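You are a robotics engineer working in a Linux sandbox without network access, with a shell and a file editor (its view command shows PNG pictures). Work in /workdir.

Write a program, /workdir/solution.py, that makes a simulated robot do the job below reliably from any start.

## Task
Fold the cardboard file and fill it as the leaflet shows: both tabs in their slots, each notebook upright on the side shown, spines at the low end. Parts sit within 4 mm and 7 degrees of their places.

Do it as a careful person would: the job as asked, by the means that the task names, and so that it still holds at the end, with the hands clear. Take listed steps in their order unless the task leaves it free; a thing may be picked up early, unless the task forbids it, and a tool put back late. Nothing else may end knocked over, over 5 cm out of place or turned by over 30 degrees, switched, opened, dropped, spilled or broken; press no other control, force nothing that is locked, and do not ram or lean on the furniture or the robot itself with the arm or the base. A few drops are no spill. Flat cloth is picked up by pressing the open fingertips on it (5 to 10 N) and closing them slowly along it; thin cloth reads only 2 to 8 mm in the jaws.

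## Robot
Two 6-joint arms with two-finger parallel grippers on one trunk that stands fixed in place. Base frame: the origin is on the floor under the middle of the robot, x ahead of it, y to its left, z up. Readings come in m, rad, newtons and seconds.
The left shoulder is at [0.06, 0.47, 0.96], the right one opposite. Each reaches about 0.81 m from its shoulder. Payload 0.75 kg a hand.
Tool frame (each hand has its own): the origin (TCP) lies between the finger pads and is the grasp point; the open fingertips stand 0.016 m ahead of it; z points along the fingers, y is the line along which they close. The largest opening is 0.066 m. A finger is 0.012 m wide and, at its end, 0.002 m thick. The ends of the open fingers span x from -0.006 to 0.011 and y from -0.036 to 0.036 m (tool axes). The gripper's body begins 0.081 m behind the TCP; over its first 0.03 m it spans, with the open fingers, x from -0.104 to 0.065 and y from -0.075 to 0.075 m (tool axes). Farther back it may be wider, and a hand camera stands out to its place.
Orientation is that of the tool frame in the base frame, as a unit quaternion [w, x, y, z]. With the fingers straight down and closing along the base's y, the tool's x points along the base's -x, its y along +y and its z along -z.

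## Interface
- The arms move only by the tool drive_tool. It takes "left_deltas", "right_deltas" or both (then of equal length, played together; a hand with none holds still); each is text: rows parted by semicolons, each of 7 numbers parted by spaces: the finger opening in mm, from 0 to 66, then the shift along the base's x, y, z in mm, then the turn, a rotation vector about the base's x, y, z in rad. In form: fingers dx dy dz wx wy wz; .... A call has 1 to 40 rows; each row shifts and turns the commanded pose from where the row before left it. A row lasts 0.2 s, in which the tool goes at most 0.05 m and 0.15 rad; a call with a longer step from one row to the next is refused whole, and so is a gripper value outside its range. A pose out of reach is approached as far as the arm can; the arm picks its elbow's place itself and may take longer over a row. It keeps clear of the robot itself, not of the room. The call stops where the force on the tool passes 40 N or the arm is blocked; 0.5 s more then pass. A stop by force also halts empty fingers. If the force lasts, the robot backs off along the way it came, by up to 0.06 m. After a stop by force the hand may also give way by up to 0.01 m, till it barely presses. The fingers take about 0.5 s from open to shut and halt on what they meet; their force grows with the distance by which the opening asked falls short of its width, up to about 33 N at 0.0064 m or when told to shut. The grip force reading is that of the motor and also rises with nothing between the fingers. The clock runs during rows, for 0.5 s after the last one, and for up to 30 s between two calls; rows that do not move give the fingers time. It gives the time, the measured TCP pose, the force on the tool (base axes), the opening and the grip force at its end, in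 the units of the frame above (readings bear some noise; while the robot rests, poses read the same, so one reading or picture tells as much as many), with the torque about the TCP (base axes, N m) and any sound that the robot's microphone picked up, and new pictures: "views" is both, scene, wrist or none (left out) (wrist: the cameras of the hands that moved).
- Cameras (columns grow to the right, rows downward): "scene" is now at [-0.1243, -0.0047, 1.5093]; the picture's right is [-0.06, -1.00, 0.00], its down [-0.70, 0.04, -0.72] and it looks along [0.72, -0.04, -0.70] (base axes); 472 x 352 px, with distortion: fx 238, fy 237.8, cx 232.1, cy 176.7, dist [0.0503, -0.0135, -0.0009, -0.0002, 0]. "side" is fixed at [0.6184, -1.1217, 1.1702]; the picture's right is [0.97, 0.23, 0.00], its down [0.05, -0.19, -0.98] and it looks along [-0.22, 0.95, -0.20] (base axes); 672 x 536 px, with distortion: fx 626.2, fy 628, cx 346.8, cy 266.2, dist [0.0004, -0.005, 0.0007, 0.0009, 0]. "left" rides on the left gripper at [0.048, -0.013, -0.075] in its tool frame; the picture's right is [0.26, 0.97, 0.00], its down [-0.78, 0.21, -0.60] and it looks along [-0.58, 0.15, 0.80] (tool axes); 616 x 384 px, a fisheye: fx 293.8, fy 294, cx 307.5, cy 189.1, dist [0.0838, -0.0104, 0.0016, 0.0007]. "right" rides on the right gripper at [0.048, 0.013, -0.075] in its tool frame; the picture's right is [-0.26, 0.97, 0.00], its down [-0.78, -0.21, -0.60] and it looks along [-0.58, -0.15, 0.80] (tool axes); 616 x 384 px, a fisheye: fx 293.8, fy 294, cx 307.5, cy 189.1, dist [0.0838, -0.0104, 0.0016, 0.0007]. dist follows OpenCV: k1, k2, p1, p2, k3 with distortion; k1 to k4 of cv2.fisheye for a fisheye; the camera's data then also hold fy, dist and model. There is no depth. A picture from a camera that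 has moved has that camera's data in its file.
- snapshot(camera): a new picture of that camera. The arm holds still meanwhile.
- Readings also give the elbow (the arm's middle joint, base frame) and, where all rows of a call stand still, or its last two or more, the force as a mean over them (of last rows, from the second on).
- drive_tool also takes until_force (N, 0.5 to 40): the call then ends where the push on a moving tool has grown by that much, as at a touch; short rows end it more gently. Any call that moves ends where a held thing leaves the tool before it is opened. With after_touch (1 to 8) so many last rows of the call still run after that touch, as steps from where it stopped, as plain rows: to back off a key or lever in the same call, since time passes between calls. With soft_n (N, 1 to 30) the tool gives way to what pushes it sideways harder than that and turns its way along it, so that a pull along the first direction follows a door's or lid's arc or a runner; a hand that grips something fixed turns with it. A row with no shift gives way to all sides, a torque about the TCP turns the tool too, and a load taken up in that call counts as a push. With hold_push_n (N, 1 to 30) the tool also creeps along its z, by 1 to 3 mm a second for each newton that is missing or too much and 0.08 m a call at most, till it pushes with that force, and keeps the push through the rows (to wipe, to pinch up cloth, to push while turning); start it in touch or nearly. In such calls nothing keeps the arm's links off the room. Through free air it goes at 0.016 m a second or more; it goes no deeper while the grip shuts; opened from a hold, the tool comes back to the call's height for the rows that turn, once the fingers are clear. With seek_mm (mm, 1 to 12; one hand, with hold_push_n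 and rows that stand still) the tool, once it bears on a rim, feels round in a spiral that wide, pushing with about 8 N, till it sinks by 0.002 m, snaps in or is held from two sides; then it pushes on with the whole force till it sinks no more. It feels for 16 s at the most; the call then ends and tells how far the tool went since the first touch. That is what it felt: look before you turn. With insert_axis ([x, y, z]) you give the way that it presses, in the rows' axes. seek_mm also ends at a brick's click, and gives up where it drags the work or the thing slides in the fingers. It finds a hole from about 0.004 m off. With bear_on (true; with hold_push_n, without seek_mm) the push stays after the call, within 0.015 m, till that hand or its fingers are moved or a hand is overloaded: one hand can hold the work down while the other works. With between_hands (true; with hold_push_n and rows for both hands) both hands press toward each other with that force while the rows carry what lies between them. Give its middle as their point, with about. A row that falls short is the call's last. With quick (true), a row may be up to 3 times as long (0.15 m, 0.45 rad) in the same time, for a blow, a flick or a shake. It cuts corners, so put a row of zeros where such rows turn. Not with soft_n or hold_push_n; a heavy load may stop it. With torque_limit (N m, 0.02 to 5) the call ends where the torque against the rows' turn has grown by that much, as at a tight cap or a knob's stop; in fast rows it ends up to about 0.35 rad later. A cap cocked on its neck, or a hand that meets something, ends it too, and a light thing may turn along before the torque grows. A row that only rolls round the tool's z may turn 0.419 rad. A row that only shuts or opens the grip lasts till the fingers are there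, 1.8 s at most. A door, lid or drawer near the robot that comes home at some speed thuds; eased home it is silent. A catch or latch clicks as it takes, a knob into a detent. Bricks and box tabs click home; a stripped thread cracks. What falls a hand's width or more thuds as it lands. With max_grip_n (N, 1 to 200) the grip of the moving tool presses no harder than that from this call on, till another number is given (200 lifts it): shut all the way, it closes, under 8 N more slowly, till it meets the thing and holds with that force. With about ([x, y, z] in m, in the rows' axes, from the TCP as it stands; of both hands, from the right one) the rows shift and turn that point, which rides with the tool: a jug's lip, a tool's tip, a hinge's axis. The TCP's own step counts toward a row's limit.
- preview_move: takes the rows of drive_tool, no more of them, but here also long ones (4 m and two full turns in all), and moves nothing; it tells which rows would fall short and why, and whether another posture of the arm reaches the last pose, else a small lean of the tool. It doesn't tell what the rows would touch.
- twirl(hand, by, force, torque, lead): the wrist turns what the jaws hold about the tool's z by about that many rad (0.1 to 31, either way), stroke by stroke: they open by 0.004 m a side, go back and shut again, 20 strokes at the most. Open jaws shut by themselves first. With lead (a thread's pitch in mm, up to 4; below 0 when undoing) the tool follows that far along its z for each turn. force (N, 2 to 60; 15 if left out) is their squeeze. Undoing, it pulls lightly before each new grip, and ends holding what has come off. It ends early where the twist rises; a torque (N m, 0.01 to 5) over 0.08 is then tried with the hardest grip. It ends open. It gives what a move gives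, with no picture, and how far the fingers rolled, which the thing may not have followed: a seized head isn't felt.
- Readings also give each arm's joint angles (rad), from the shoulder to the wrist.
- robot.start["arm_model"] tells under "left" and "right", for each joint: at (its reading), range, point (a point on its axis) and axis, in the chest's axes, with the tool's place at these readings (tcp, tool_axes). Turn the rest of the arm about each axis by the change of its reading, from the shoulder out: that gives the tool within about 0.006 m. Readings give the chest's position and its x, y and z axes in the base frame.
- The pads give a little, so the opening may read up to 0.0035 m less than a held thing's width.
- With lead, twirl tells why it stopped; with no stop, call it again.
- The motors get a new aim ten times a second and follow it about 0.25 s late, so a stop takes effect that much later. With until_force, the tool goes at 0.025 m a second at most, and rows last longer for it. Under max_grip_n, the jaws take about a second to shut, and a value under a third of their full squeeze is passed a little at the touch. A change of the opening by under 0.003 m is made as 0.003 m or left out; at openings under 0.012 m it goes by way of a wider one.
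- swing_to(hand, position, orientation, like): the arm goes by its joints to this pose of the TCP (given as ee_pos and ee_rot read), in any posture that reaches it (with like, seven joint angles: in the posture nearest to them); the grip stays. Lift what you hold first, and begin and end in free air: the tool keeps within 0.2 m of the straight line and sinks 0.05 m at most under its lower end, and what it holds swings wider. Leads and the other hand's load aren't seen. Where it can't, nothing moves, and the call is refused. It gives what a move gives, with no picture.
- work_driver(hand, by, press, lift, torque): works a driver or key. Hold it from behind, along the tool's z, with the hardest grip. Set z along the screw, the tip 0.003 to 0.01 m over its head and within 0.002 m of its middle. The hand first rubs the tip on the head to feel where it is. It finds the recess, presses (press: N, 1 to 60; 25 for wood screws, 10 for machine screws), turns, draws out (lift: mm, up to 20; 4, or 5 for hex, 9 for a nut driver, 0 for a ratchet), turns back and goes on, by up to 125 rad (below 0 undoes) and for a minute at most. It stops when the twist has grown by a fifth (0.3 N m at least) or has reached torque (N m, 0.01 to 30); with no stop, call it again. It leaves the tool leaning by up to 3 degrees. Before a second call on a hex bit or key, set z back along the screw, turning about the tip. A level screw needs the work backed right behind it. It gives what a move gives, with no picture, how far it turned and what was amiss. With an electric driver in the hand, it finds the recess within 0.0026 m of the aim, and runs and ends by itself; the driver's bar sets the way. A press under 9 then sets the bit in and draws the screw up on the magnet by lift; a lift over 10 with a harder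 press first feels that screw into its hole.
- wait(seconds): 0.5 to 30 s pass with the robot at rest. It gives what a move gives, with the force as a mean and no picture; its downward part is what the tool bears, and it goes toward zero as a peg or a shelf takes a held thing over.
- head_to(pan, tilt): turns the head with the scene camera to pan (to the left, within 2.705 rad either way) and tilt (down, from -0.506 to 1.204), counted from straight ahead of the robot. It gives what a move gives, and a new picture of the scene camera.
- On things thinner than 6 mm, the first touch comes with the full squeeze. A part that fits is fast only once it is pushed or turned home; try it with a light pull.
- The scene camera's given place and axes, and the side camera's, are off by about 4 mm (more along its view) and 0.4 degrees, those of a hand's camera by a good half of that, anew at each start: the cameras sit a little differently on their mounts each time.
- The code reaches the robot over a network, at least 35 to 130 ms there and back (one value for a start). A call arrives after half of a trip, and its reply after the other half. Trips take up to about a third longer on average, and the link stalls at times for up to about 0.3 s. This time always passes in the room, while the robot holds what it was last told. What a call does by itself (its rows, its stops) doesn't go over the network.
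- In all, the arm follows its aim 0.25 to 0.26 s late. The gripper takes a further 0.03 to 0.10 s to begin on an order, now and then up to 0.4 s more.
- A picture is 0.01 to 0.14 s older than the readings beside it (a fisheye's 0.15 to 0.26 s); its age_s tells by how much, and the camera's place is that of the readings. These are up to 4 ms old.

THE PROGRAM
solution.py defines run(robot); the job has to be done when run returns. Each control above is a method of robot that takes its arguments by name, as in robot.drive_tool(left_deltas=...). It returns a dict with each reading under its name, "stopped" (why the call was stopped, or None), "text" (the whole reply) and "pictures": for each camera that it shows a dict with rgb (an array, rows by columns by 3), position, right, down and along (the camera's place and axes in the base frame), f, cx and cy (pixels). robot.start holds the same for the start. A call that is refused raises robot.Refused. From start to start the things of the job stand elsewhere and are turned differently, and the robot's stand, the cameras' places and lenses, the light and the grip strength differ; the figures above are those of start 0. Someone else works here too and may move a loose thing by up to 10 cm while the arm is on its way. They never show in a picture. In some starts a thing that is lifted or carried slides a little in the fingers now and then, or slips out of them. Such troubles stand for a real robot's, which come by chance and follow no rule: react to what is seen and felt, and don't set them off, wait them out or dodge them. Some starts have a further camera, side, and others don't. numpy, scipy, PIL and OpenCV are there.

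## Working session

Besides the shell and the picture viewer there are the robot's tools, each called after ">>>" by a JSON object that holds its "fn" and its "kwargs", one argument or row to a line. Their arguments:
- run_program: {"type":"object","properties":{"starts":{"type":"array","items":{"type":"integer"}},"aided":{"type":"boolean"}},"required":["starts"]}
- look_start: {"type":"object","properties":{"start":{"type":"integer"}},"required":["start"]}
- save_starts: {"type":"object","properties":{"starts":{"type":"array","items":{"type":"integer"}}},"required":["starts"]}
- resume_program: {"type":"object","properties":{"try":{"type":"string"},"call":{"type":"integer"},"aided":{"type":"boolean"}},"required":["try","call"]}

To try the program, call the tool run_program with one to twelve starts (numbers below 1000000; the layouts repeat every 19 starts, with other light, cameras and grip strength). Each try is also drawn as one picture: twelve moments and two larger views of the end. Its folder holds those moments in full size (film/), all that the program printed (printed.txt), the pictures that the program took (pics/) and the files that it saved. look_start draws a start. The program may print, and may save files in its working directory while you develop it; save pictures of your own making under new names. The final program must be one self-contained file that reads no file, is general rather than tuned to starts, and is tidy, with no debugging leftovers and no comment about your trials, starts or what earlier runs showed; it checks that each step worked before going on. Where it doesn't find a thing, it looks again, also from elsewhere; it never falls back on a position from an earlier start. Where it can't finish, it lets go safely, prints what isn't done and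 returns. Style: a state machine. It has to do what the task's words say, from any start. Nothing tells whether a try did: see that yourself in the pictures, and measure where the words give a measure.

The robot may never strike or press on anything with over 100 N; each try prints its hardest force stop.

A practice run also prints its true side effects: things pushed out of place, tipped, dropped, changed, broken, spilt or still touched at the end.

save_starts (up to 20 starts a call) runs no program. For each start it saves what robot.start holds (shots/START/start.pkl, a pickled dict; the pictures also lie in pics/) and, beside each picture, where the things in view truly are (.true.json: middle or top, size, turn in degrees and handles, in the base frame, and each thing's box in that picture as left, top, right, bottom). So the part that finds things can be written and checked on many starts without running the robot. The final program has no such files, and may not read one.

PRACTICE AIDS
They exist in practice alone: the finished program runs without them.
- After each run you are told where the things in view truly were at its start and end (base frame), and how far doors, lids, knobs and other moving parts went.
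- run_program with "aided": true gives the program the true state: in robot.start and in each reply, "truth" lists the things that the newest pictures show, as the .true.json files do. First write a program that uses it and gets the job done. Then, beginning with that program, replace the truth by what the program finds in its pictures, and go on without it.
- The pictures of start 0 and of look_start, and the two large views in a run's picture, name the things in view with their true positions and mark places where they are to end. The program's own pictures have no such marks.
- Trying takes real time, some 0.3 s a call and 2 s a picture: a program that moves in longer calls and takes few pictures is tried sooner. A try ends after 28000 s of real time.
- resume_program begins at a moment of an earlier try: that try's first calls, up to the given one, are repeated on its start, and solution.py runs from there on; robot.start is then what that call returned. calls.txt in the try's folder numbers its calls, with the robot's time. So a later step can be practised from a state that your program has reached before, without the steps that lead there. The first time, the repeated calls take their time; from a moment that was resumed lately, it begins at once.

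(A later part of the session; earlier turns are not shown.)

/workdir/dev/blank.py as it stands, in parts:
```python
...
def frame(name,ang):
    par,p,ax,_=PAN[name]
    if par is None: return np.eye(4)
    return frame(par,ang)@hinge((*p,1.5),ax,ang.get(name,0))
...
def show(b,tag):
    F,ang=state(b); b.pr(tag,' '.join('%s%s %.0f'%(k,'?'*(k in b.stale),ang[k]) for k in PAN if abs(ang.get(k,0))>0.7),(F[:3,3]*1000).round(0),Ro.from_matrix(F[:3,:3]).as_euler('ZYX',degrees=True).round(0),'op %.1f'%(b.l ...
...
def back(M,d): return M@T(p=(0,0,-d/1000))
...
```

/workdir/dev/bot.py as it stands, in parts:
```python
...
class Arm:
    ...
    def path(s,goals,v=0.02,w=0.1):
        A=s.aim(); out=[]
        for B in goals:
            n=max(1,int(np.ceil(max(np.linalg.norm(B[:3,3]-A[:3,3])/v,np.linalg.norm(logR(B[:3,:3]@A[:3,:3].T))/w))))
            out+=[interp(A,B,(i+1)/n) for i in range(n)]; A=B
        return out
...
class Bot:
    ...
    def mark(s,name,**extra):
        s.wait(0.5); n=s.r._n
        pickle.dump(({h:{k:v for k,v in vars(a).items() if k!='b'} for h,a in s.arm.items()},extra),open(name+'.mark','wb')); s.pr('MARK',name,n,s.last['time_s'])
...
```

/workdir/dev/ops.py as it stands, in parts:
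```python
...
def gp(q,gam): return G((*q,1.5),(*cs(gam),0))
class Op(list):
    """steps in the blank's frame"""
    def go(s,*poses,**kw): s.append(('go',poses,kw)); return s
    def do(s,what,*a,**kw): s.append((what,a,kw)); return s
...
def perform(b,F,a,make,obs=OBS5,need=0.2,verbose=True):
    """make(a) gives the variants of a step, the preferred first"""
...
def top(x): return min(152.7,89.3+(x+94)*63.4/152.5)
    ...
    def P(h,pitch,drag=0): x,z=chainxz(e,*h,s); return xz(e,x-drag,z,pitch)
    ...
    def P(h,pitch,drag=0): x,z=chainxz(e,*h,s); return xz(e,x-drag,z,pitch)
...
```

```bash
cd /workdir; cat dev/ops.py; cat solution.py; cat dev/o
```

```text
from plan import *
Z=np.array([0,0,1.]); I4=np.eye(4)
def cs(e): return np.array([np.cos(np.radians(e)),np.sin(np.radians(e))])
def gp(q,gam): return G((*q,1.5),(*cs(gam),0))
class Op(list):
    """steps in the blank's frame"""
    def go(s,*poses,**kw): s.append(('go',poses,kw)); return s
    def do(s,what,*a,**kw): s.append((what,a,kw)); return s
    def poses(s): return [M for k,p,_ in s if k=='go' for M in p]
def fit(h,Ws,op,obs):
    path=np.array(dense(op.poses(),0.04,0.2)); out=[]
    for X in (I4,FLIP):
        m,t,q=score(h,Ws[:,None]@(path@X),obs); out.append(np.minimum(m,0.1+30*t))
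    return np.array(out)
def raised(h,q,z=1.2):
    w=chain(h,q)[2][3]-SH[h]; r=np.clip(np.hypot(*w[:2]),0.25,0.45); dz=max(z-0.96,w[2]); b=np.arccos((r*r+dz*dz-L2*L2-L3*L3)/(2*L2*L3))
    a2=np.arctan2(r,dz)-np.arctan2(L3*np.sin(b),L2+L3*np.cos(b))-A2; p=q.copy(); p[1:3]=a2,b+A2
    p[4]=np.clip(q[4]+np.cos(q[3])*(q[1]+q[2]-p[1]-p[2]),LO[4]+.15,HI[4]-.15); return p
def transit(A,q):
    for p in (raised(A.h,A.goal+A.off),raised(A.h,q),q): A.swing(fk(A.h,p),p)
def play(b,F,op,obs=OBS5,verbose=True):
    L=b.L; s=fit('left',F[None],op,obs)[...,0]; f,k=np.unravel_index(s.argmax(),s.shape); X=FLIP if f else I4
    b.pr('margin %.2f'%s.max(),f,k); M=F@op.poses()[0]@X; transit(L,vik('left',M)[0][k])
    for what,a,kw in op:
        if what=='go': L.move(*[F@M@X for M in a],**kw)
        elif what=='press': L.press(F[:3,:3]@np.array(a[0],float))
        elif what=='ease': L.load[:]=0
        elif what=='grip': L.grip(*a,**kw)
        elif what=='wait': b.wait(*a)
        elif what=='show' and verbose: F2,_=show(b,'  '+a[0]); b.pr('      tip',local(F2,L.pose()).round(1),'err',L.err().round(1))
        elif what=='loosen': L.move(up(L.aim(),5),op=min(66,b.last['left_opening']*1000+8))
    return show(b,'done')
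def bring(b,F,a,W,obs=OBS5):
    D=inv(F)@W; ops=[]
    for x in [x for x,n in ((-185,'l'),(260,'t')) if abs(a.get(n+'ow',0))+abs(a.get(n+'wt',0))<12]:
        P=lambda z:tool(I4,(x,0,z),(0,0,-1),(0,1,0))
        ops.append(Op().go(P(70),op=66).go(P(12)).go(P(1),v=0.004).do('grip',0,max_grip_n=22).go(P(5),*[up(interp(I4,D,t)@P(5),0) for t in (.25,.5,.75,1)],D@P(2),v=0.015,w=0.08).do('grip',66).go(D@P(70)))
    if a.get('low',0)>75 and a.get('liw',0)>80:
        x=-97.2-40*cs(a['low'])[0]+3.4; P=lambda z:tool(I4,(x,0,z),(0,0,-1),(1,0,0))
        ops.append(Op().go(P(110),op=40).go(P(30),v=0.012).do('grip',0,max_grip_n=200).go(*[interp(I4,D,t)@P(30) for t in (.25,.5,.75,1)],v=0.015,w=0.08).do('grip',40).go(D@P(110)))
    return play(b,F,max(ops,key=lambda op:min(fit('left',F[None],op,obs).max(),0.3)),obs)
def perform(b,F,a,make,obs=OBS5,need=0.2,verbose=True):
    """make(a) gives the variants of a step, the preferred first"""
    def best(F,a):
        ops=make(a); m=[min(fit('left',F[None],op,obs).max(),0.3)-0.01*i for i,op in enumerate(ops)]; k=int(np.argmax(m)); return ops[k],m[k]+0.01*k,k
    op,m,k=best(F,a)
    if m<need:
        Ws=GRID[room(GRID,a,obs)>0.025]; s=np.max([fit('left',Ws,op,obs).max((0,1)) for op in make(a)],0)
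        c=np.minimum(s,0.4)-0.5*np.linalg.norm(Ws[:,:3,3]-F[:3,3],axis=1)-0.1*np.linalg.norm(Ws[:,:3,0]-F[:3,0],axis=1); W=Ws[c.argmax()]
        b.pr('move %.2f ->'%m,xyt(W),'%.2f'%s[c.argmax()],(s>0.25).sum()); F,a=bring(b,F,a,W,obs); op,m,k=best(F,a)
    if m<0.05: raise RuntimeError('no room')
    b.pr('variant',k); return play(b,F,op,obs,verbose)
def hook(s,e1=55,press=20,grip=12,gap=6,dz=1.5):
    u=np.array([-1.,0,0]); H=np.array([-94,58*s,0.]); r=27.4; d=30
    A=H-d*u+3*Z; c=lambda e,g=0:H+(r+g)*(cs(e)[0]*u+cs(e)[1]*Z); P=lambda e,g=0:up(jaw(I4,A,c(e,g)),dz)
    return (Op().go(up(P(0),70),op=d+r+gap).go(up(P(0,gap),12)).go(P(0,gap),v=0.004).do('press',(0,0,-press)).do('grip',0,max_grip_n=grip)
      .go(*[P(e) for e in np.linspace(0,e1,5)[1:]],w=0.05).do('wait',1.5).do('ease').do('loosen').go(up(P(e1),70)))
def rollside(a,s,r1=58,lean=12,skew=15):
    k='fs'[s>0]; n=k+'s'; a0=a.get(n,0); e=a[n+'le']
    J=frame(n+'le',{n+'le':e})@hinge((-112,0,1.5),(0,1,0),-skew)@G((-94-12,58*s,1.5),(cs(lean)[0],s*cs(lean)[1],0),(0,1,0)); P=lambda r:frame(n,{n:r})@J; r1-=lean
    return (Op().go(back(P(a0),70),op=64).go(back(P(a0),35)).go(P(a0),v=0.006).do('show','down').do('grip',0,max_grip_n=22).do('show','pinched')
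      .go(*[P(r) for r in np.linspace(a0,r1,6)],w=0.06).do('show','rolled').do('wait',1.5).go(P(28),P(16),w=0.08).do('grip',64).go(back(P(16),70)))
def take(a,name,edge,gam,t0,w=24,depth=20,zmin=3,nip=12):
    """slide the lower finger under the panel's edge like a ramp, and shut on it while raising it to t0"""
    M=frame(name,{**a,name:t0})@gp(edge,gam); sg=np.sign(M[:3,1]@frame(name,{**a,name:t0})[:3,2]); n=M[:3,1]*sg; z=M[:3,2]; a0=a.get(name,0); h=unit(np.cross(frame(name,a)[:3,:3]@PAN[name][2],Z)); h*=np.sign(h@z)
    c=lambda t:pt(frame(name,{**a,name:t}),(*edge,0))/1000; d=np.clip((c(a0)[2]-zmin/1000-0.002*n[2])/-z[2],0.002,depth/1000)
    w=min(64,max(w,1000*d*np.tan(np.radians(t0-a0))+16))
    U=lambda t,o:T(M[:3,:3],c(t)+z*(d-0.016)+n*o/2000); U0=T(p=-(0.018+d*(z@h))*h)@U(a0,w)
    ts=np.linspace(a0,t0,5); ws=1000*d*np.tan(np.radians(t0-ts))+3; o=np.linspace(w,ws[0],4)[1:]
    op=(Op().go(up(U0,60),op=w).go(U0).go(U(a0,w),v=0.008).do('show','under').go(*[U(a0,x) for x in o],op=o,v=1).do('grip',0,max_grip_n=nip).do('show','nip')
       .go(*[U(t,x) for t,x in zip(ts[1:],ws[1:])],v=1).do('grip',0,max_grip_n=200).do('show','grip %.0f'%(d*1000)))
    return op,gp(np.array(edge)+1000*d*cs(gam),gam)
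def fold(a,name,edge,gam,t0,t1,depth=20,then=None):
    op,g=take(a,name,edge,gam,t0,depth=depth); P=lambda t:frame(name,{**a,name:t})@g; rel=0.58*t1
    op.go(*[P(t) for t in np.linspace(t0,t1,8)]).do('show','fold').do('wait',1.5).go(*[P(t) for t in np.linspace(t1,rel,5)])
    if then: then(op,P(rel))
    return op.do('grip',20).go(back(P(rel),depth+25),up(back(P(rel),depth+25),40))
def ear(a,s,e,t1=100,t0=45,skew=20):
    n='fs'[s>0]+'s'+'lt'[e>0]+'e'; gam=(180+skew*s) if e>0 else -skew*s
    return fold(a,n,(121.4*e,(62 if e<0 else 105)*s),gam,t0,t1)
def side(a,s,x,gam,t1=110,then=None,t0=62):
    y=min(152.7,89.3+(x+94)*63.4/152.5); return fold(a,'fs'[s>0]+'s',(x,y*s),gam,t0,t1,22,then)
def side(a,s,x,gam,t1=104,t0=58,lead=6):
    n='fs'[s>0]+'s'; op,g=take(a,n,(x,top(x)*s),gam,t0,depth=36,nip=22)
    P=lambda t,l=0:frame(n,{n:t})@hinge(pt(g,(0,0,16)),(s,0,0),l)@g; rel=54
    op.go(*[P(t,lead*k) for t,k in zip(np.linspace(t0,t1,6),np.linspace(0,1,6))]).do('show','fold').do('wait',1.5)
    return op.go(*[P(t) for t in np.linspace(t1,rel,5)]).do('grip',24).go(back(P(rel),60),up(back(P(rel),60),30))
def top(x): return min(152.7,89.3+(x+94)*63.4/152.5)
def pitch(a,s,e,x,gam,p1=100,depth=24,t=None):
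    n='fs'[s>0]+'s'; t=a[n] if t is None else t; g=gp((x,(top(x)-depth)*s),-90*s+gam*s*e)
    P=lambda p,t=t:hinge((97.3*e,0,0),(0,e,0),p)@frame(n,{n:t})@g; P0=P(0,a[n])
    return (Op().go(back(P0,depth+50),op=36).go(P0,v=0.012).do('grip',0,max_grip_n=200).do('show','grip').go(*[P(p) for p in np.linspace(0,p1/2,4)]).do('show','half').go(*[P(p) for p in np.linspace(p1/2,p1,4)])
       .do('show','pitched').do('wait',1.5).go(*[P(p) for p in np.linspace(p1,0,7)],P0).do('grip',36).go(back(P0,depth+50)))
def xz(e,x,z,pitch,y=(0,1,0)):
    """tool with its tip at (e*x,0,z); pitch 90 is straight down, less leans out over the end"""
    zz=np.array([-e*cs(pitch)[0],0,-cs(pitch)[1]]); return G((e*x,0,z),zz,y if y is not None else (zz[2],0,-zz[0]))
def chainxz(e,h1,h2,h3,s):
    L=120.9 if e>0 else 58.1; return np.array([97.2,1.5])+L*cs(h1)+6.9*cs(h1+h2)+s*cs(h1+h2+h3)
def crease(a,e,skew=0,d1=140,depth=28):
    n='lt'[e>0]; a={k:a.get(k,0) for k in (n+'ow',n+'wt',n+'iw')}; x1=343.8 if e>0 else -218.3; gam=(180-skew) if e>0 else skew
    edge=np.array([x1,0.]) if abs(skew)<15 else np.array([x1,-20*np.sign(skew)]) if abs(skew)<45 else np.array([x1-25*e,-27*np.sign(skew)])
    g=gp(edge+depth*cs(gam),gam); P=lambda t:frame(n+'iw',{**a,n+'iw':t})@g; t0=a[n+'iw']; t1=d1-a[n+'ow']-a[n+'wt']; rel=0.55*t1
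    op=Op().go(back(P(t0),depth+45),op=40).go(P(t0),v=0.012).do('grip',0,max_grip_n=200).do('show','grip')
    op.go(*[P(t) for t in np.linspace(t0,t1/2,4)]).do('show','half').go(*[P(t) for t in np.linspace(t1/2,t1,4)]).do('show','bent').do('wait',1.5)
    return op.go(*[P(t) for t in np.linspace(t1,rel,4)]).do('grip',30).go(back(P(rel),depth+40))
def curl(a,e,lean=118,grip=12,sink=14,p0=None):
    n='lt'[e>0]; h=np.array([a.get(n+k,0) for k in ('ow','wt','iw')]); s=98 if e>0 else 38; d0=sum(h); p0=np.clip(d0-20,45,90) if p0 is None else p0
    def P(h,pitch,drag=0): x,z=chainxz(e,*h,s); return xz(e,x-drag,z,pitch)
    op=Op().go(back(P(h,p0),70),op=66).go(P(h,p0),v=0.008).do('grip',0,max_grip_n=grip).do('show','pinched')
    mid=lambda d:(90,8,d-98); d1=max(150,d0+35); H=np.array(mid(d1)); drag=lambda d:15+(d-150)*0.3
    op.go(*[P(h+(H-h)*t,p0+(lean-p0)*t,drag(d1)*t) for t in np.linspace(0,1,6)[1:]]).do('show','bent')
    op.go(*[P(mid(d),lean,drag(d)) for d in np.linspace(d1,225,7)[1:]],v=0.015).do('show','curl').do('grip',0,max_grip_n=28)
    x,z0=chainxz(e,*mid(225),s); x-=drag(225); z1=chainxz(e,92,85,76,s)[1]
    for t in (.5,1): op.go(xz(e,x+(10 if e>0 else 0)*t,z0+(z1-z0)*t,lean),v=0.006).do('show','pull')
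    x+=10 if e>0 else 0
    for t in (.5,1): op.go(xz(e,x,z1-sink*t,lean),v=0.003).do('show','sink')
    op.do('wait',1.5).go(xz(e,x,z1,lean)).do('grip',66)
    return op.go(xz(e,x-15,z1+25,lean),xz(e,x-15,z1+s+60,lean))
def tallcurl(a,p0=70,turn=78,lean=118,sink=16):
    e=1; h=np.array([a.get('t'+k,0) for k in ('ow','wt','iw')]); s=98; d0=sum(h); d1=d0+turn
    def P(h,pitch,drag=0): x,z=chainxz(e,*h,s); return xz(e,x-drag,z,pitch)
    op=Op().go(back(P(h,p0),70),op=66).go(P(h,p0),v=0.008).do('grip',0,max_grip_n=28).do('show','pinched')
    H=np.array([h[0]+0.38*turn,10,d1-h[0]-0.38*turn-10])
    for ts in ((.25,.5),(.75,1)): op.go(*[P(h+(H-h)*t,p0+turn*t,8*t) for t in ts]).do('show','bent')
    op.do('grip',0,max_grip_n=12); mid=lambda d:(94,14,d-108)
    op.go(P(mid(195),p0+turn),v=0.015).go(P(mid(210),(p0+turn+lean)/2),P(mid(225),lean),v=0.015).do('show','curl').go(P(mid(238),lean),P(mid(250),lean),v=0.01).do('show','250').do('grip',0,max_grip_n=28)
    op.go(P((94,18,148),lean),v=0.005).do('show','260'); x2,z1=chainxz(e,94,65,105,s)
    for t in (0,.5,1): op.go(xz(e,x2,z1-sink*t,lean),v=0.003).do('show','sink')
    op.do('wait',1.5).go(xz(e,x2,z1,lean)).do('grip',66)
    return op.go(xz(e,x2-30,z1+15,lean),xz(e,x2-70,z1+80,lean),xz(e,x2-70,z1+170,lean))
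def straddle(a,e,w,p0,drag=15):
    n='lt'[e>0]; h=[a.get(n+k,0) for k in ('ow','wt','iw')]; k=(w-6)/37
    def P(h1,p,D,gap=3,drag=0,w=w):
        y=cs(p-90); V=chainxz(e,h1,0,0,-6.9)-(drag,0); x,z=V+(1.5+gap-w/2)*y-D*cs(p); return xz(e,x,z,p,None)
    D0=(w-6)*np.tan(np.radians(sum(h)-90-p0))
    op=Op().go(P(h[0],p0,min(D0,0)-45,7),op=w).do('grip',w,max_grip_n=200).go(P(h[0],p0,D0-8,7),v=0.012).go(P(h[0],p0,max(D0+8,15*k),7),v=0.006).do('show','down')
    op.go(*[P(h[0]+(92-h[0])*t,p0+(90-p0)*t,max(D0+8,15*k)*(1-t)+25*k*t,7-7*min(1,3*t),drag*t) for t in np.linspace(0,1,7)[1:]],v=0.01).do('show','dragged')
    return op,lambda z,o,more=0:xz(e,97.2+1.5-drag-more-o/2,z,90,None)
def lowpinch(a,p0=55,w=42):
    op,P=straddle(a,-1,w,p0)
    op.go(P(6,w,5),v=0.006).do('show','deep')
    for o in (33,26,22,19,16,13,10): op.go(P(6,o,5),op=o,v=1).do('show','w %d'%o)
    op.do('grip',0).do('show','shut')
    return op.do('grip',40).go(P(8,40,-9),P(90,40,-9))
def tallpinch(a,p0=65,w=62,lean=4):
    op,P=straddle(a,1,w,p0); Q=lambda z:P(z,10,-4)@hinge((0,0,16),(1,0,0),0); Q=lambda z:xz(1,local(I4,P(z,10,-4))[0],z,90+lean,None)
    op.go(P(58,w,5),v=0.008).do('show','deep').go(P(53,35,3),P(53,16,0),op=[35,16],v=1).go(Q(53)).do('grip',0,max_grip_n=8).do('show','closed')
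    for z in (42,36,30,26): op.go(Q(z),v=0.003).do('show','z %d'%z)
    return op.go(Q(42)).do('grip',0,max_grip_n=200).do('show','shut').do('grip',40).go(P(45,40,-14),P(150,40,-14))
if __name__=='__main__':
    a=dict(fs=22,ss=22,fsle=28,ssle=28); ops={}
    for s in (1,-1):
        ops['hook%d'%s]=hook(s); ops['roll%d'%s]=rollside(dict(),s)
        for e in (-1,1): ops['ear%d %d'%(s,e)]=ear(a,s,e)
        for x in (-50,70):
            for g in (-20,0,20):
              for t0 in (60,70): ops['side%d %d %d %d'%(s,x,g,t0)]=side(a,s,x,-90*s+g,t0=t0)
    Ws=GRID[room(GRID,a,OBS5)>0.025]; print(len(Ws)); S={}
    for k,op in ops.items():
        s=fit('left',Ws,op,OBS5).max((0,1)); S[k]=s; print(k,(s>0.22).sum(),round(s.max(),2),xyt(Ws[s.argmax()]),np.round(fit('left',place(.38,.29,-90)[None],op,OBS5).max(),2))
import sys; sys.path.insert(0,'/workdir/dev')
from ops import *
def run(robot):
    b=Bot(robot,OFF5); L,R=b.L,b.R
    F,a=show(b,'begin')
    F,a=perform(b,F,a,lambda a:[tallcurl(a,p) for p in (70,62,80)],need=0.1); b.mark('curled')
    if a['tiw']+a['twt']+a['tow']<130: return
    F,a=perform(b,F,a,lambda a:[tallpinch(a,p) for p in (60,70,80)],need=0.1); b.mark('tall')
#!/bin/bash
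d=$(ls -d /workdir/runs/* | tail -1); echo $d; cat $d/out.txt; tail -5 $d/printed.txt
```

```bash
cd /workdir; ls runs/065_start5 runs/065_start5/film runs/065_start5/pics | tail -50; tail -5 runs/065_start5/calls.txt; cat dev/show.py
```

```text
06_517s.png
07_517s.png
08_517s.png
09_517s.png
10_531s.png
11_531s.png

runs/065_start5/pics:
377_side.json
377_side.png
384_side.json
384_side.png
386_side.json
386_side.png
388_side.json
388_side.png
392_side.json
392_side.png
394_side.json
394_side.png
398_side.json
398_side.png
400_side.json
400_side.png
402_side.json
402_side.png
404_side.json
404_side.png
409_side.json
409_side.png
418_side.json
418_side.png
420_side.json
420_side.png
422_side.json
422_side.png
427_side.json
427_side.png
429_side.json
429_side.png
431_side.json
431_side.png
433_side.json
433_side.png
435_side.json
435_side.png
438_side.json
438_side.png
441_side.json
441_side.png
381 526.3 s snapshot
382 527.3 s drive_tool
383 529.4 s drive_tool
384 529.4 s snapshot
385 530.5 s wait
import sys,glob,cv2,numpy as np,os
# show.py run cam[,cam] cols scale [x0 y0 x1 y1] [sel a:b]
run=sorted(glob.glob('/workdir/runs/*'))[-1] if sys.argv[1]=='.' else sorted(glob.glob('/workdir/runs/'+sys.argv[1]+'*'))[0]
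fs=sorted(f for c in sys.argv[2].split(',') for f in glob.glob(run+'/pics/*_'+c+'.png')); cols=int(sys.argv[3]); sc=float(sys.argv[4]); rest=sys.argv[5:]
fs=[f for f in fs if not os.path.basename(f).startswith('000_')]
if rest and (':' in rest[-1] or ',' in rest[-1]):
    s=rest.pop()
    fs=eval('fs[%s]'%s) if ':' in s else [fs[int(i)] for i in s.split(',') if i]
ims=[]
for f in fs:
    im=cv2.imread(f)
    if 'left' in f or 'right' in f: im=im[::-1,::-1]
    elif rest: x0,y0,x1,y1=map(int,rest); im=im[y0:y1,x0:x1]
    im=cv2.resize(im,None,fx=sc,fy=sc,interpolation=cv2.INTER_CUBIC if sc>1 else cv2.INTER_AREA)
    cv2.putText(im,os.path.basename(f)[:-4],(3,14),0,0.5,(0,255,255),1); ims.append(im)
H=max(i.shape[0] for i in ims); W=max(i.shape[1] for i in ims)
ims=[cv2.copyMakeBorder(i,0,H-i.shape[0],0,W-i.shape[1],0) for i in ims]
while len(ims)%cols: ims.append(ims[0]*0)
cv2.imwrite('/workdir/dev/a.png',np.vstack([np.hstack(ims[i:i+cols]) for i in range(0,len(ims),cols)]))
```

View /workdir/start0/pics/000_scene.png

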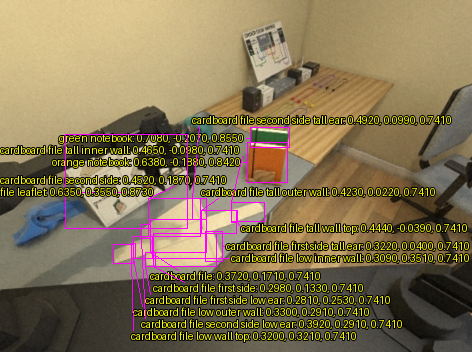

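```bash
cd /workdir; ls runs/065_start5/; python3 dev/show.py 065 side 2 2.2 230 200 450 380 -2:
```

```text
calls.txt
curled.mark
film
film.png
out.txt
pics
printed.txt
solution.py
tall.mark
```

View /workdir/dev/a.png

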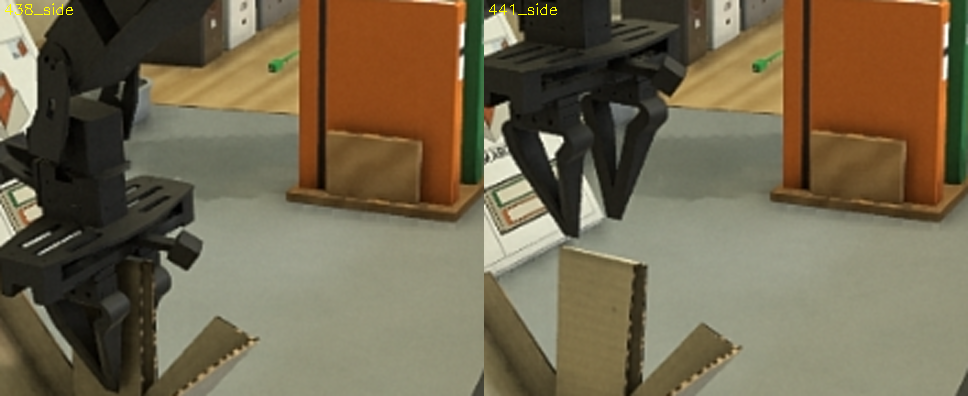

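```bash
cd /workdir; python3 dev/show.py 065 side 1 2.5 130 270 450 480 -1:
```

```text
(no output)
```

View /workdir/dev/a.png

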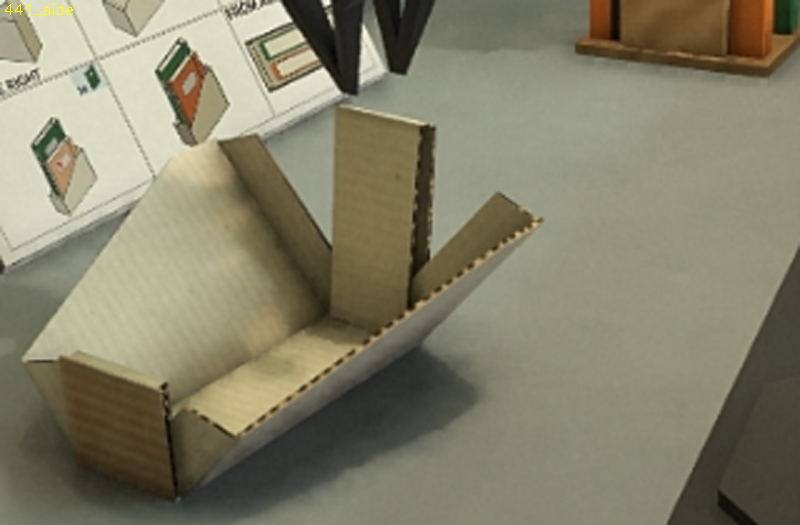

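```bash
cd /workdir; cat >> dev/ops2.py <<'E'
from ops import *
def sideup(a,s,x,gam=0,t1=98,depth=26):
    n='fs'[s>0]+'s'; g=gp((x,(top(x)-depth)*s),-90*s+gam); P=lambda t:frame(n,{n:t})@g; t0=a[n]
    op=Op().go(back(P(t0),depth+45),op=36).go(P(t0),v=0.012).do('grip',0,max_grip_n=200).do('show','grip')
    for t in (70,82,90,t1): op.go(P(t-6),P(t),v=0.008).do('show','t %d'%t)
    return op.do('wait',1.5).go(P(90)).do('grip',24).do('show','open').go(back(P(90),depth+45))
E
cat > solution.py <<'E'
import sys; sys.path.insert(0,'/workdir/dev')
from ops2 import *
def run(robot):
    b=Bot(robot,OFF5); L,R=b.L,b.R
    F,a=show(b,'begin')
    for s in (1,-1):
        F,a=perform(b,F,a,lambda a:[sideup(a,s,x,g) for x in (20,50,-10) for g in (0,25,-25,45,-45)],need=0.06); b.mark('side')
E
```

```text
(no output)
```

>>> {"fn": "resume_program", "kwargs": {
  "try": "065_start5",
  "call": 385,
  "aided": true
}}

```text
start 5: the program ran to its end; ended at 601 s after 55 calls; force stops 0; side effects: none; picture: runs/066_start5/film.png
truly, at the start (base frame, m): cardboard file middle [0.419, 0.108, 0.741], turned -96.0 degrees; orange notebook middle [0.377, -0.295, 0.842], turned -5.0 degrees; green notebook middle [0.371, -0.367, 0.855], turned -5.0 degrees; cardboard file first side middle [0.337, 0.104, 0.741], turned to -0.0 degrees (shut 90.0, open 0.0); cardboard file first side tall ear middle [0.319, 0.01, 0.741], turned to 0.0 degrees (shut 90.0, open 0.0); cardboard file tall outer wall middle [0.403, -0.049, 0.741], turned to 0.0 degrees (shut 90.0, open 0.0); notebook rack middle [0.374, -0.331, 0.775], turned -95.0 degrees; cardboard file second side middle [0.499, 0.088, 0.741], turned to -0.0 degrees (shut 90.0, open 0.0); cardboard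 file first side low ear middle [0.372, 0.22, 0.741], turned to 0.0 degrees (shut 90.0, open 0.0); cardboard file second side tall ear middle [0.498, -0.008, 0.741], turned to 0.0 degrees (shut 90.0, open 0.0); cardboard file tall wall top middle [0.397, -0.113, 0.741], turned to -0.0 degrees (shut 90.0, open 0.0); cardboard file low outer wall middle [0.432, 0.234, 0.741], turned to 0.0 degrees (shut 90.0, open 0.0); cardboard file tall inner wall middle [0.391, -0.175, 0.741], turned to -0.0 degrees (shut 90.0, open 0.0); cardboard file second side low ear middle [0.488, 0.209, 0.741], turned to 0.0 degrees (shut 90.0, open 0.0); cardboard file low wall top middle [0.435, 0.266, 0.741], turned to -0.0 degrees (shut 90.0, open 0.0); cardboard file low inner wall middle [0.438, 0.297, 0.741], turned to -0.0 degrees (shut 90.0, open 0.0)
truly, at the end (base frame, m): cardboard file middle [0.408, 0.328, 0.741], turned -80.0 degrees; orange notebook middle [0.377, -0.295, 0.842], turned -5.0 degrees; green notebook middle [0.371, -0.367, 0.855], turned -5.0 degrees; cardboard file tall wall top middle [0.424, 0.235, 0.863], turned to 80.6 degrees (shut 90.0, open 0.0); cardboard file tall inner wall middle [0.424, 0.239, 0.804], turned to 99.0 degrees (shut 90.0, open 0.0); cardboard file first side tall ear middle [0.407, 0.232, 0.8], turned to 89.1 degrees (shut 90.0, open 0.0); cardboard file tall outer wall middle [0.425, 0.232, 0.802], turned to 89.8 degrees (shut 90.0, open 0.0); cardboard file first side middle [0.379, 0.311, 0.792], turned to 89.8 degrees (shut 90.0, open 0.0); cardboard file second side tall ear middle [0.454, 0.241, 0.801], turned to 89.0 degrees (shut 90.0, open 0.0); cardboard file second side middle [0.451, 0.324, 0.79], turned to 77.9 degrees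 (shut 90.0, open 0.0); cardboard file low wall top middle [0.392, 0.421, 0.8], turned to 88.1 degrees (shut 90.0, open 0.0); cardboard file low inner wall middle [0.392, 0.417, 0.771], turned to 91.2 degrees (shut 90.0, open 0.0); cardboard file first side low ear middle [0.374, 0.418, 0.769], turned to 89.0 degrees (shut 90.0, open 0.0); cardboard file low outer wall middle [0.391, 0.424, 0.771], turned to 89.4 degrees (shut 90.0, open 0.0); cardboard file second side low ear middle [0.416, 0.425, 0.771], turned to 88.9 degrees (shut 90.0, open 0.0); notebook rack middle [0.374, -0.331, 0.775], turned -95.0 degrees
truly, parts that move: cardboard file first side turns from 90 (shut) to 0 (open) degrees: -0 at the start, -0 to 90.6 on the way, 89.8 at the end; cardboard file first side tall ear turns from 90 (shut) to 0 (open) degrees: 0 at the start, 0 to 89.4 on the way, 89.1 at the end; cardboard file tall outer wall turns from 90 (shut) to 0 (open) degrees: 0 at the start, 0 to 90.2 on the way, 89.8 at the end; cardboard file second side turns from 90 (shut) to 0 (open) degrees: -0 at the start, -0 to 90.6 on the way, 77.9 at the end; cardboard file first side low ear turns from 90 (shut) to 0 (open) degrees: 0 at the start, 0 to 89 on the way, 89 at the end; cardboard file second side tall ear turns from 90 (shut) to 0 (open) degrees: 0 at the start, 0 to 89.4 on the way, 89 at the end; cardboard file tall wall top turns from 90 (shut) to 0 (open) degrees: -0 at the start, -0 to 86 on the way, 80.6 at the end; cardboard file low outer wall turns from 90 (shut) to 0 (open) degrees: 0 at the start, 0 to 89.5 on the way, 89.4 at the end
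```

```bash
cd /workdir; dev/o | sed "s/'//g"; grep wait $(ls -d runs/*|tail -1)/calls.txt | tail -3
```

```text
/workdir/runs/066_start5
begin fs 48 fste 84 fsle 85 ss 48 sste 84 ssle 85 tow 84 twt 81 tiw 99 low 85 lwt 88 liw 91 [442. 332. 740.] [-104.    0.    0.] op 39.8 [-0.1  0.2 -3.7]
move -0.25 -> [  0.41   0.32 -80.  ] 0.41 997
margin 0.65 1 0
done fs 48 fste 84 fsle 85 ss 48 sste 84 ssle 85 tow 84 twt 81 tiw 99 low 85 lwt 88 liw 91 [409. 328. 740.] [-80.  -0.   0.] op 40.5 [-1.1  0.1 -4.4]
variant 3
margin 0.40 0 0
  grip fs 48 fste 84 fsle 85 ss 48 sste 84 ssle 85 tow 84 twt 81 tiw 99 low 85 lwt 88 liw 91 [409. 328. 741.] [-80.  -0.  -2.] op 2.0 [ 6.1  0.2 -0.4]
      tip [20.2 81.9 60.5] err [-0.2 -0.2 -1.6  0.   0.1  0.1]
  t 70 fs 48 fste 86 fsle 87 ss 55 sste 86 ssle 87 tow 86 twt 81 tiw 99 low 87 lwt 88 liw 91 [408. 328. 745.] [-80.  -0.  10.] op 2.7 [9.8 0.2 4.1]
      tip [21.9 76.3 65.7] err [ 4.6 -0.5  7.  -0.6  0.4  1.3]
  t 82 fs 48 fste 88 fsle 88 ss 75 sste 89 ssle 89 tow 89 twt 81 tiw 99 low 89 lwt 88 liw 91 [407. 329. 743.] [-79.  -0.   5.] op 2.0 [ 7.2 -0.7  1.1]
      tip [22.8 52.6 77.7] err [ 2.1 -0.9  4.4 -0.6  0.2  0.8]
  t 90 fs 48 fste 89 fsle 88 ss 84 sste 89 ssle 89 tow 90 twt 81 tiw 99 low 89 lwt 88 liw 91 [407. 329. 742.] [-79.  -0.   3.] op 2.0 [6.1 0.3 0.7]
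      tip [23.4 40.  80. ] err [ 2.6 -1.5  3.3 -0.5  0.2  0.7]
  t 98 fs 48 fste 89 fsle 89 ss 91 sste 89 ssle 89 tow 90 twt 81 tiw 99 low 90 lwt 88 liw 91 [407. 329. 743.] [-79.  -0.   5.] op 2.0 [ 6.4 -1.2  4.4]
      tip [24.2 32.3 80.7] err [ 3.6 -1.4  5.7 -0.8 -0.3  0.8]
  open fs 48 fste 89 fsle 89 ss 90 sste 89 ssle 89 tow 90 twt 81 tiw 99 low 90 lwt 88 liw 91 [407. 331. 740.] [-80.  -0.  -0.] op 23.8 [-5.4  0.   1.8]
      tip [23.1 32.4 80.2] err [-0.2  0.6 -0.4 -0.  -0.1 -0.1]
done fs 48 fste 89 fsle 89 ss 90 sste 89 ssle 89 tow 90 twt 81 tiw 99 low 90 lwt 88 liw 91 [407. 331. 740.] [-80.  -0.  -0.] op 23.8 [-0.3 -1.6 -3.7]
MARK side 34 579.2
variant 1
margin 0.35 0 0
  grip fs 48 fste 89 fsle 89 ss 90 sste 89 ssle 89 tow 90 twt 81 tiw 99 low 90 lwt 88 liw 91 [407. 331. 741.] [-80.  -0.   2.] op 2.0 [-1.  -2.8  5.7]
      tip [ 19.7 -82.1  61.7] err [ 0.3  0.4 -0.6 -0.1 -0.3  0.2]
  t 70 fs 68 fste 89 fsle 89 ss 90 sste 89 ssle 89 tow 90 twt 81 tiw 99 low 90 lwt 88 liw 91 [408. 329. 740.] [-80.  -0.  -1.] op 2.0 [-3.2  3.5  0.6]
      tip [ 17.9 -59.8  75.3] err [ 0.   0.1  0.6  0.2 -0.2  0.1]
  t 82 fs 80 fste 89 fsle 89 ss 90 sste 89 ssle 89 tow 90 twt 81 tiw 99 low 90 lwt 88 liw 91 [409. 328. 740.] [-80.   0.  -1.] op 2.0 [-5.2  4.   4.2]
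      tip [ 17.2 -44.6  79.9] err [ 0.3 -0.4  1.4 -0.1 -0.1 -0.1]
  t 90 fs 88 fste 89 fsle 89 ss 90 sste 89 ssle 89 tow 90 twt 81 tiw 99 low 90 lwt 88 liw 91 [410. 327. 740.] [-80.  -0.  -1.] op 2.0 [-6.1  4.9  4.5]
      tip [ 17.2 -34.3  81.2] err [ 0.1 -1.2  1.6 -0.1 -0.4 -0.1]
  t 98 fs 91 fste 89 fsle 89 ss 78 sste 89 ssle 89 tow 90 twt 81 tiw 99 low 90 lwt 88 liw 91 [412. 327. 742.] [-80.   0.  -4.] op 2.0 [-8.9  3.2  9. ]
      tip [ 16.7 -30.5  81.3] err [ 0.4 -1.8  5.7 -0.1 -0.7  0.3]
  open fs 90 fste 89 fsle 89 ss 78 sste 89 ssle 89 tow 90 twt 81 tiw 99 low 89 lwt 88 liw 91 [408. 328. 740.] [-80.  -0.  -0.] op 23.8 [ 4.4 -4.  -1.6]
      tip [ 16.9 -31.1  81.2] err [ 0.5  0.2  0.5  0.  -0.  -0.1]
done fs 90 fste 89 fsle 89 ss 78 sste 89 ssle 89 tow 90 twt 81 tiw 99 low 89 lwt 88 liw 91 [408. 328. 740.] [-80.  -0.  -0.] op 23.8 [-0.5  1.6 -4.5]
MARK side 56 601.0
418 579.2 s wait
434 596.2 s wait
440 601.0 s wait
```

```bash
cd /workdir; cat dev/top.py dev/geo.py dev/fit0.py; python3 dev/top.py; cat shots/5/pics/000_scene.true.json | head -c 1800; ls shots/5/pics
```

```text
import sys; sys.path.insert(0,'/workdir/dev')
from geo import *
from lib import *
ims=[]
for s in range(19):
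    d=pickle.load(open(f'/workdir/shots/{s}/start.pkl','rb')); p=d['pictures']['scene']
    k=0.0042; xs=np.arange(1.0,0,-k); ys=np.arange(0.8,-0.55,-k); X,Y=np.meshgrid(xs,ys,indexing='ij')
    uv=project(p,np.stack([X,Y,X*0+0.74],-1)).astype(np.float32); im=cv2.remap(p['rgb'][...,::-1].copy(),uv[...,0],uv[...,1],cv2.INTER_LINEAR)
    px=lambda x,y:(int((0.8-y)/k),int((1.0-x)/k))
    for h in SH: cv2.circle(im,px(*SH[h][:2]),int(0.6/k),(0,255,0) if h=='left' else (0,0,255),1)
    cv2.putText(im,str(s),(3,14),0,0.55,(0,255,255),2); ims.append(im)
    th=truth(s); f=lambda n:(np.round(th[n]['centre'][:2],2).tolist(),round(th[n]['yaw'])) if n in th else None
    print(s,f('cardboard file'),f('file leaflet'),f('orange notebook'),f('green notebook'),'side' in d['pictures'])
ims.append(ims[0]*0)
cv2.imwrite('/workdir/dev/a.png',np.vstack([np.hstack(ims[i:i+5]) for i in range(0,20,5)]))
import pickle,json,glob
import numpy as np, cv2
from collections import defaultdict
from PIL import Image
def truth(s):
    th={}
    for f in glob.glob(f'/workdir/shots/{s}/pics/*.true.json'):
        for t in json.load(open(f))['things']: th[t['name']]=t
    return th
def project(pic,P):
    P=np.asarray(P,float); sh=P.shape[:-1]; P=P.reshape(-1,3)
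    R=np.array([pic['right'],pic['down'],pic['along']]); Q=(P-np.array(pic['position']))@R.T
    d=pic['dist']
    if pic['model']=='fisheye':
        r=np.hypot(Q[:,0],Q[:,1]); th=np.arctan2(r,Q[:,2]); t2=th*th
        td=th*(1+t2*(d[0]+t2*(d[1]+t2*(d[2]+t2*d[3])))); s=td/np.maximum(r,1e-9)
        x,y=Q[:,0]*s,Q[:,1]*s
    else:
        a,b=Q[:,0]/Q[:,2],Q[:,1]/Q[:,2]; r2=a*a+b*b; k=1+r2*(d[0]+r2*(d[1]+r2*d[4]))
        x=a*k+2*d[2]*a*b+d[3]*(r2+2*a*a); y=b*k+d[2]*(r2+2*b*b)+2*d[3]*a*b
    return np.stack([pic['f']*x+pic['cx'],pic['fy']*y+pic['cy']],-1).reshape(*sh,2)
if __name__=='__main__':
    acc=defaultdict(list)
    for s in range(19):
        th=truth(s); f=th['cardboard file']
        y=np.radians(f['yaw']); 
        if 'cardboard file tall inner wall' in th and 'cardboard file low inner wall' in th:
            a=np.array(th['cardboard file tall inner wall']['handles'][0])-np.array(th['cardboard file low inner wall']['handles'][0]); y=np.arctan2(a[1],a[0])
        R=np.array([[np.cos(y),np.sin(y),0],[-np.sin(y),np.cos(y),0],[0,0,1]])
        for n,t in th.items():
            if n.startswith('cardboard file '):
                for k in ['centre','pivot']: acc[n,k].append(R@(np.array(t[k])-f['centre']))
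                acc[n,'axis'].append(R@np.array(t['axis'])/1000)
                if 'handles' in t: acc[n,'h'].append(R@(np.array(t['handles'][0])-f['centre']))
    for k in sorted(acc): print(k,np.round(np.mean(acc[k],0)*1000,1),np.round(np.std(acc[k],0)*1000,1))
import sys; sys.path.insert(0,'/workdir/dev')
from bot import *
from geo import project
import cv2
from scipy.ndimage import map_coordinates, gaussian_filter
from scipy.optimize import least_squares
HALF=np.array([(-218.8,13),(-218.8,26),(-162,26),(-155.4,28.5),(-155.4,33),(-121,33),(-120.5,72),(-94,85),(60,151),(94,151),(120.5,138),(121,33),(218.1,33),(218.1,28.5),(225,26),(343.6,26),(343.6,13)])
def samples(half,step=4):
    P=[];N=[];I=[]
    for s in (1,-1):
        for i,(a,b) in enumerate(zip(half[:-1],half[1:])):
            L=np.linalg.norm(b-a)
            if L<9: continue
            n=np.array([-(b-a)[1],(b-a)[0]])/L
            for t in np.arange(3,L-2.9,step): P.append((a+(b-a)*t/L)*[1,s]); N.append(n*[1,s]); I.append(i)
    P=np.array(P)/1000; N=np.array(N)
    return np.c_[P,np.full(len(P),0.0015)],np.c_[N,np.zeros(len(N))],np.array(I)
def camT(p): return T(np.array([p['right'],p['down'],p['along']]).T,p['position'])
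def proj(p,C,P):
    q=dict(p); q['position']=C[:3,3]; q['right'],q['down'],q['along']=C[:3,:3].T; return project(q,P)
def se(x): return T(rv(x[3:]),x[:3])
def feat(rgb):
    L=np.log(rgb.astype(np.float32)+8); return L.mean(2)+1.5*(L[...,0]-L[...,2]), rgb.max(2).astype(np.float32)
def fit(p,C,half=HALF):
    F,V=feat(p['rgb']); F=gaussian_filter(F,0.7); P,N,I=samples(half)
    dark=cv2.dilate((gaussian_filter(V,1)<85).astype(np.uint8),np.ones((7,7)))
    F2=gaussian_filter(F,1.5)
    def get(A,uv,o=1): return map_coordinates(A,[uv[...,1],uv[...,0]],order=o,cval=np.nan if o else 1)
    best=[]
    for a in np.radians(np.arange(-6,7,1.5)):
      for dx in np.arange(-.04,.041,.005):
        dy=np.arange(-.04,.041,.005); sh=np.c_[dy*0+dx,dy,dy*0][:,None]
        Pa=P[::3]@Rz(a).T+sh; Na=N[::3]@Rz(a).T
        ui,uo=proj(p,C,Pa-.005*Na),proj(p,C,Pa+.005*Na)
        d=np.clip(np.nan_to_num(get(F2,ui)-get(F2,uo)),-.3,.3)*(get(dark,ui,0)==0)*(get(dark,uo,0)==0)
        k=d.sum(1).argmax(); best.append((d.sum(1)[k],a,dx,dy[k]))
    _,a,dx,dy=max(best); C=inv(T(Rz(a),[dx,dy,0]))@C
    for rng in (12,8,5,3,3):
        uv=proj(p,C,P); n=proj(p,C,P+N*1e-4)-uv; t=proj(p,C,P+np.cross([0,0,1],N)*1e-4)-uv
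        nn=np.c_[-t[:,1],t[:,0]]; nn*=np.sign((nn*n).sum(1))[:,None]/np.linalg.norm(nn,axis=1)[:,None]
        s=np.arange(-rng,rng+.01,.25); U=uv[:,None]+s[None,:,None]*nn[:,None]
        g=get(F,U-nn[:,None]*.75)-get(F,U+nn[:,None]*.75); g[get(dark,U,0)>0]=np.nan
        ok=~np.isnan(g).any(1); g=np.nan_to_num(g); k=g.argmax(1); ok&=(g.max(1)>0.06)&(k>0)&(k<len(s)-1)
        m=U[np.arange(len(P)),k]
        r=least_squares(lambda x:((proj(p,C@se(x),P[ok])-m[ok])*nn[ok]).sum(1),np.zeros(6),loss='cauchy',f_scale=max(.5,rng/6),x_scale=[.001]*3+[.003]*3)
        C=C@se(r.x)
    return C,ok,r.fun,m,nn
def file_true(th):
    loc={'':(0,0),' first side':(11.5,-81.6),' second side':(11.5,81.6),' tall inner wall':(284.3,0),' low inner wall':(-190.5,0),' tall outer wall':(157.8,0),' low outer wall':(-126.6,0),' tall wall top':(221.8,0),' low wall top':(-159,0),
     ' first side tall ear':(107.3,-89.9),' second side tall ear':(107.3,89.9),' first side low ear':(-107.3,-58.5),' second side low ear':(-107.3,58.5)}
    A=np.array([complex(*v)/1000 for k,v in loc.items() if 'cardboard file'+k in th]); B=np.array([complex(*th['cardboard file'+k]['centre'][:2]) for k in loc if 'cardboard file'+k in th])
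    r=np.sum((B-B.mean())*np.conj(A-A.mean())); r/=abs(r); t=B.mean()-r*A.mean()
    return T(Rz(np.angle(r)),[t.real,t.imag,0.7413])
if __name__=='__main__':
    log,shots,st=pickle.load(open(sys.argv[1]+'/log.pkl','rb'))
    F=file_true({t['name']:t for t in st['truth']}); out=[]; res=[]; print(shots[1][1].keys(), shots[1][1]['text'])
    for cam,r in shots:
        if cam not in SH: continue
        p=r['pictures'][cam]; M=camT(p)@inv(camT(st['pictures'][cam]))@pose(st,cam); r[cam+'_ee_pos']=M[:3,3]; r[cam+'_ee_rot']=R2q(M[:3,:3]); r[cam+'_joint angles']=q7([q for q in ik(cam,M) if q[4]>0][0]); C0=inv(F)@camT(p); C,ok,e,m,nn=fit(p,C0)
        Mt=F@C@inv(camT(p))@pose(r,cam); D=diff(Mt,pose(r,cam)); R=pose(r,cam)[:3,:3]
        print(cam,ok.sum(),np.median(abs(e)).round(2),D,R.T@D[:3],R.T@D[3:],q6(r[cam+'_joint angles']))
        out.append((cam,r,C,ok,m,nn))
    pickle.dump((F,out),open(sys.argv[1]+'/fits.pkl','wb'))
0 ([0.37, 0.17], -71) ([0.64, 0.36], -46) ([0.64, -0.19], 75) ([0.71, -0.21], 75) True
1 ([0.35, 0.13], -70) ([0.63, 0.28], -44) ([0.68, -0.12], 15) ([0.7, -0.19], 15) True
2 ([0.44, 0.31], -102) None ([0.47, -0.11], 20) ([0.49, -0.17], 20) True
3 ([0.37, 0.34], -88) ([0.64, 0.28], -72) ([0.36, -0.11], 34) ([0.4, -0.17], 34) True
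4 ([0.42, 0.3], -108) None ([0.38, -0.11], -25) ([0.35, -0.18], -25) True
5 ([0.42, 0.11], -96) None ([0.38, -0.3], -5) ([0.37, -0.37], -5) True
6 ([0.44, 0.36], -109) None ([0.39, -0.09], -34) ([0.35, -0.15], -34) True
7 ([0.38, 0.31], -78) ([0.65, 0.25], -85) ([0.41, -0.1], -30) ([0.38, -0.16], -30) True
8 ([0.31, 0.16], -50) ([0.6, 0.36], -54) ([0.62, -0.1], 55) ([0.68, -0.15], 55) True
9 ([0.35, 0.27], -73) ([0.64, 0.4], -46) ([0.61, -0.06], 23) ([0.64, -0.13], 23) True
10 ([0.52, 0.28], -122) None ([0.42, -0.14], 24) ([0.45, -0.21], 24) True
11 ([0.37, 0.31], -109) ([0.66, 0.27], -81) ([0.43, -0.08], -30) ([0.39, -0.15], -30) True
12 ([0.37, 0.28], -107) None ([0.34, -0.14], 1) ([0.34, -0.21], 1) True
13 ([0.4, 0.19], -73) None ([0.69, -0.12], 24) ([0.72, -0.19], 24) True
14 ([0.36, 0.25], -67) ([0.64, 0.37], -36) ([0.62, -0.12], 39) ([0.67, -0.18], 39) True
15 ([0.36, 0.37], -85) ([0.65, 0.28], -97) ([0.4, -0.1], 6) ([0.4, -0.17], 6) True
16 ([0.36, 0.27], -39) ([0.6, 0.39], -40) ([0.58, -0.05], 62) ([0.64, -0.08], 62) True
17 ([0.48, 0.32], -85) None ([0.46, -0.08], -27) ([0.43, -0.14], -27) True
18 ([0.41, 0.31], -118) ([0.68, 0.22], -83) ([0.37, -0.15], 11) ([0.38, -0.22], 11) True
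{"time_s": 0.0, "things": [{"name": "cardboard file", "centre": [0.419, 0.108, 0.741], "size": [0.194, 0.063, 0.003], "yaw": -96.0, "tilt": 0, "foot_top_z": [0.74, 0.743], "box": [136, 174, 185, 196]}, {"name": "orange notebook", "centre": [0.377, -0.295, 0.842], "size": [0.15, 0.022, 0.185], "yaw": -5.0, "tilt": 0, "foot_top_z": [0.75, 0.935], "box": [249, 121, 270, 181]}, {"name": "green notebook", "centre": [0.371, -0.367, 0.855], "size": [0.155, 0.024, 0.21], "yaw": -5.0, "tilt": 0, "foot_top_z": [0.75, 0.96], "box": [266, 112, 291, 177]}, {"name": "cardboard file first side", "centre": [0.337, 0.104, 0.741], "moves": "turns", "axis": [0.1, 0.99, 0.0], "pivot": [0.388, 0.111, 0.741], "now": -0.0, "shut_open": [90.0, 0.0], "box": [136, 186, 188, 215]}, {"name": "cardboard file first side tall ear", "centre": [0.319, 0.01, 0.741], "handles": [[0.319, 0.004, 0.741]], "moves": "turns", "axis": [-0.99, 0.1, 0.0], "pivot": [0.317, 0.024, 0.741], "now": 0.0, "shut_open": [90.0, 0.0], "box": [185, 185, 194, 212]}, {"name": "cardboard file tall outer wall", "centre": [0.403, -0.049, 0.741], "moves": "turns", "axis": [-0.99, 0.1, 0.0], "pivot": [0.409, 0.011, 0.741], "now": 0.0, "shut_open": [90.0, 0.0], "box": [184, 169, 215, 186]}, {"name": "notebook rack", "centre": [0.374, -0.331, 0.775], "size": [0.124, 0.164, 0.07], "yaw": -95.0, "tilt": 0, "foot_top_z": [0.74, 0.81], "box": [245, 150, 284, 184]}, {"name": "cardboard file second side", "centre": [0.499, 0.088, 0.741], "moves": "turns", "axis": [-0.1, -0.99, 0.0], "pivot": [0.451, 0.105, 0.741], "now": -0.0, "shut_open": [90.0, 0.0], "box": [137, 153, 183, 182]}, {"name": "cardboard file first side low ear", "centre": [0.372, 0.22, 0.741], "handles": [[0.374, 0.226, 0.741]], "moves": "turns", "axis": [0.99, -0.1, 0.0], "000_left.json
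000_left.png
000_left.true.json
000_right.json
000_right.png
000_right.true.json
000_scene.json
000_scene.png
000_scene.true.json
000_side.json
000_side.png
000_side.true.json
```

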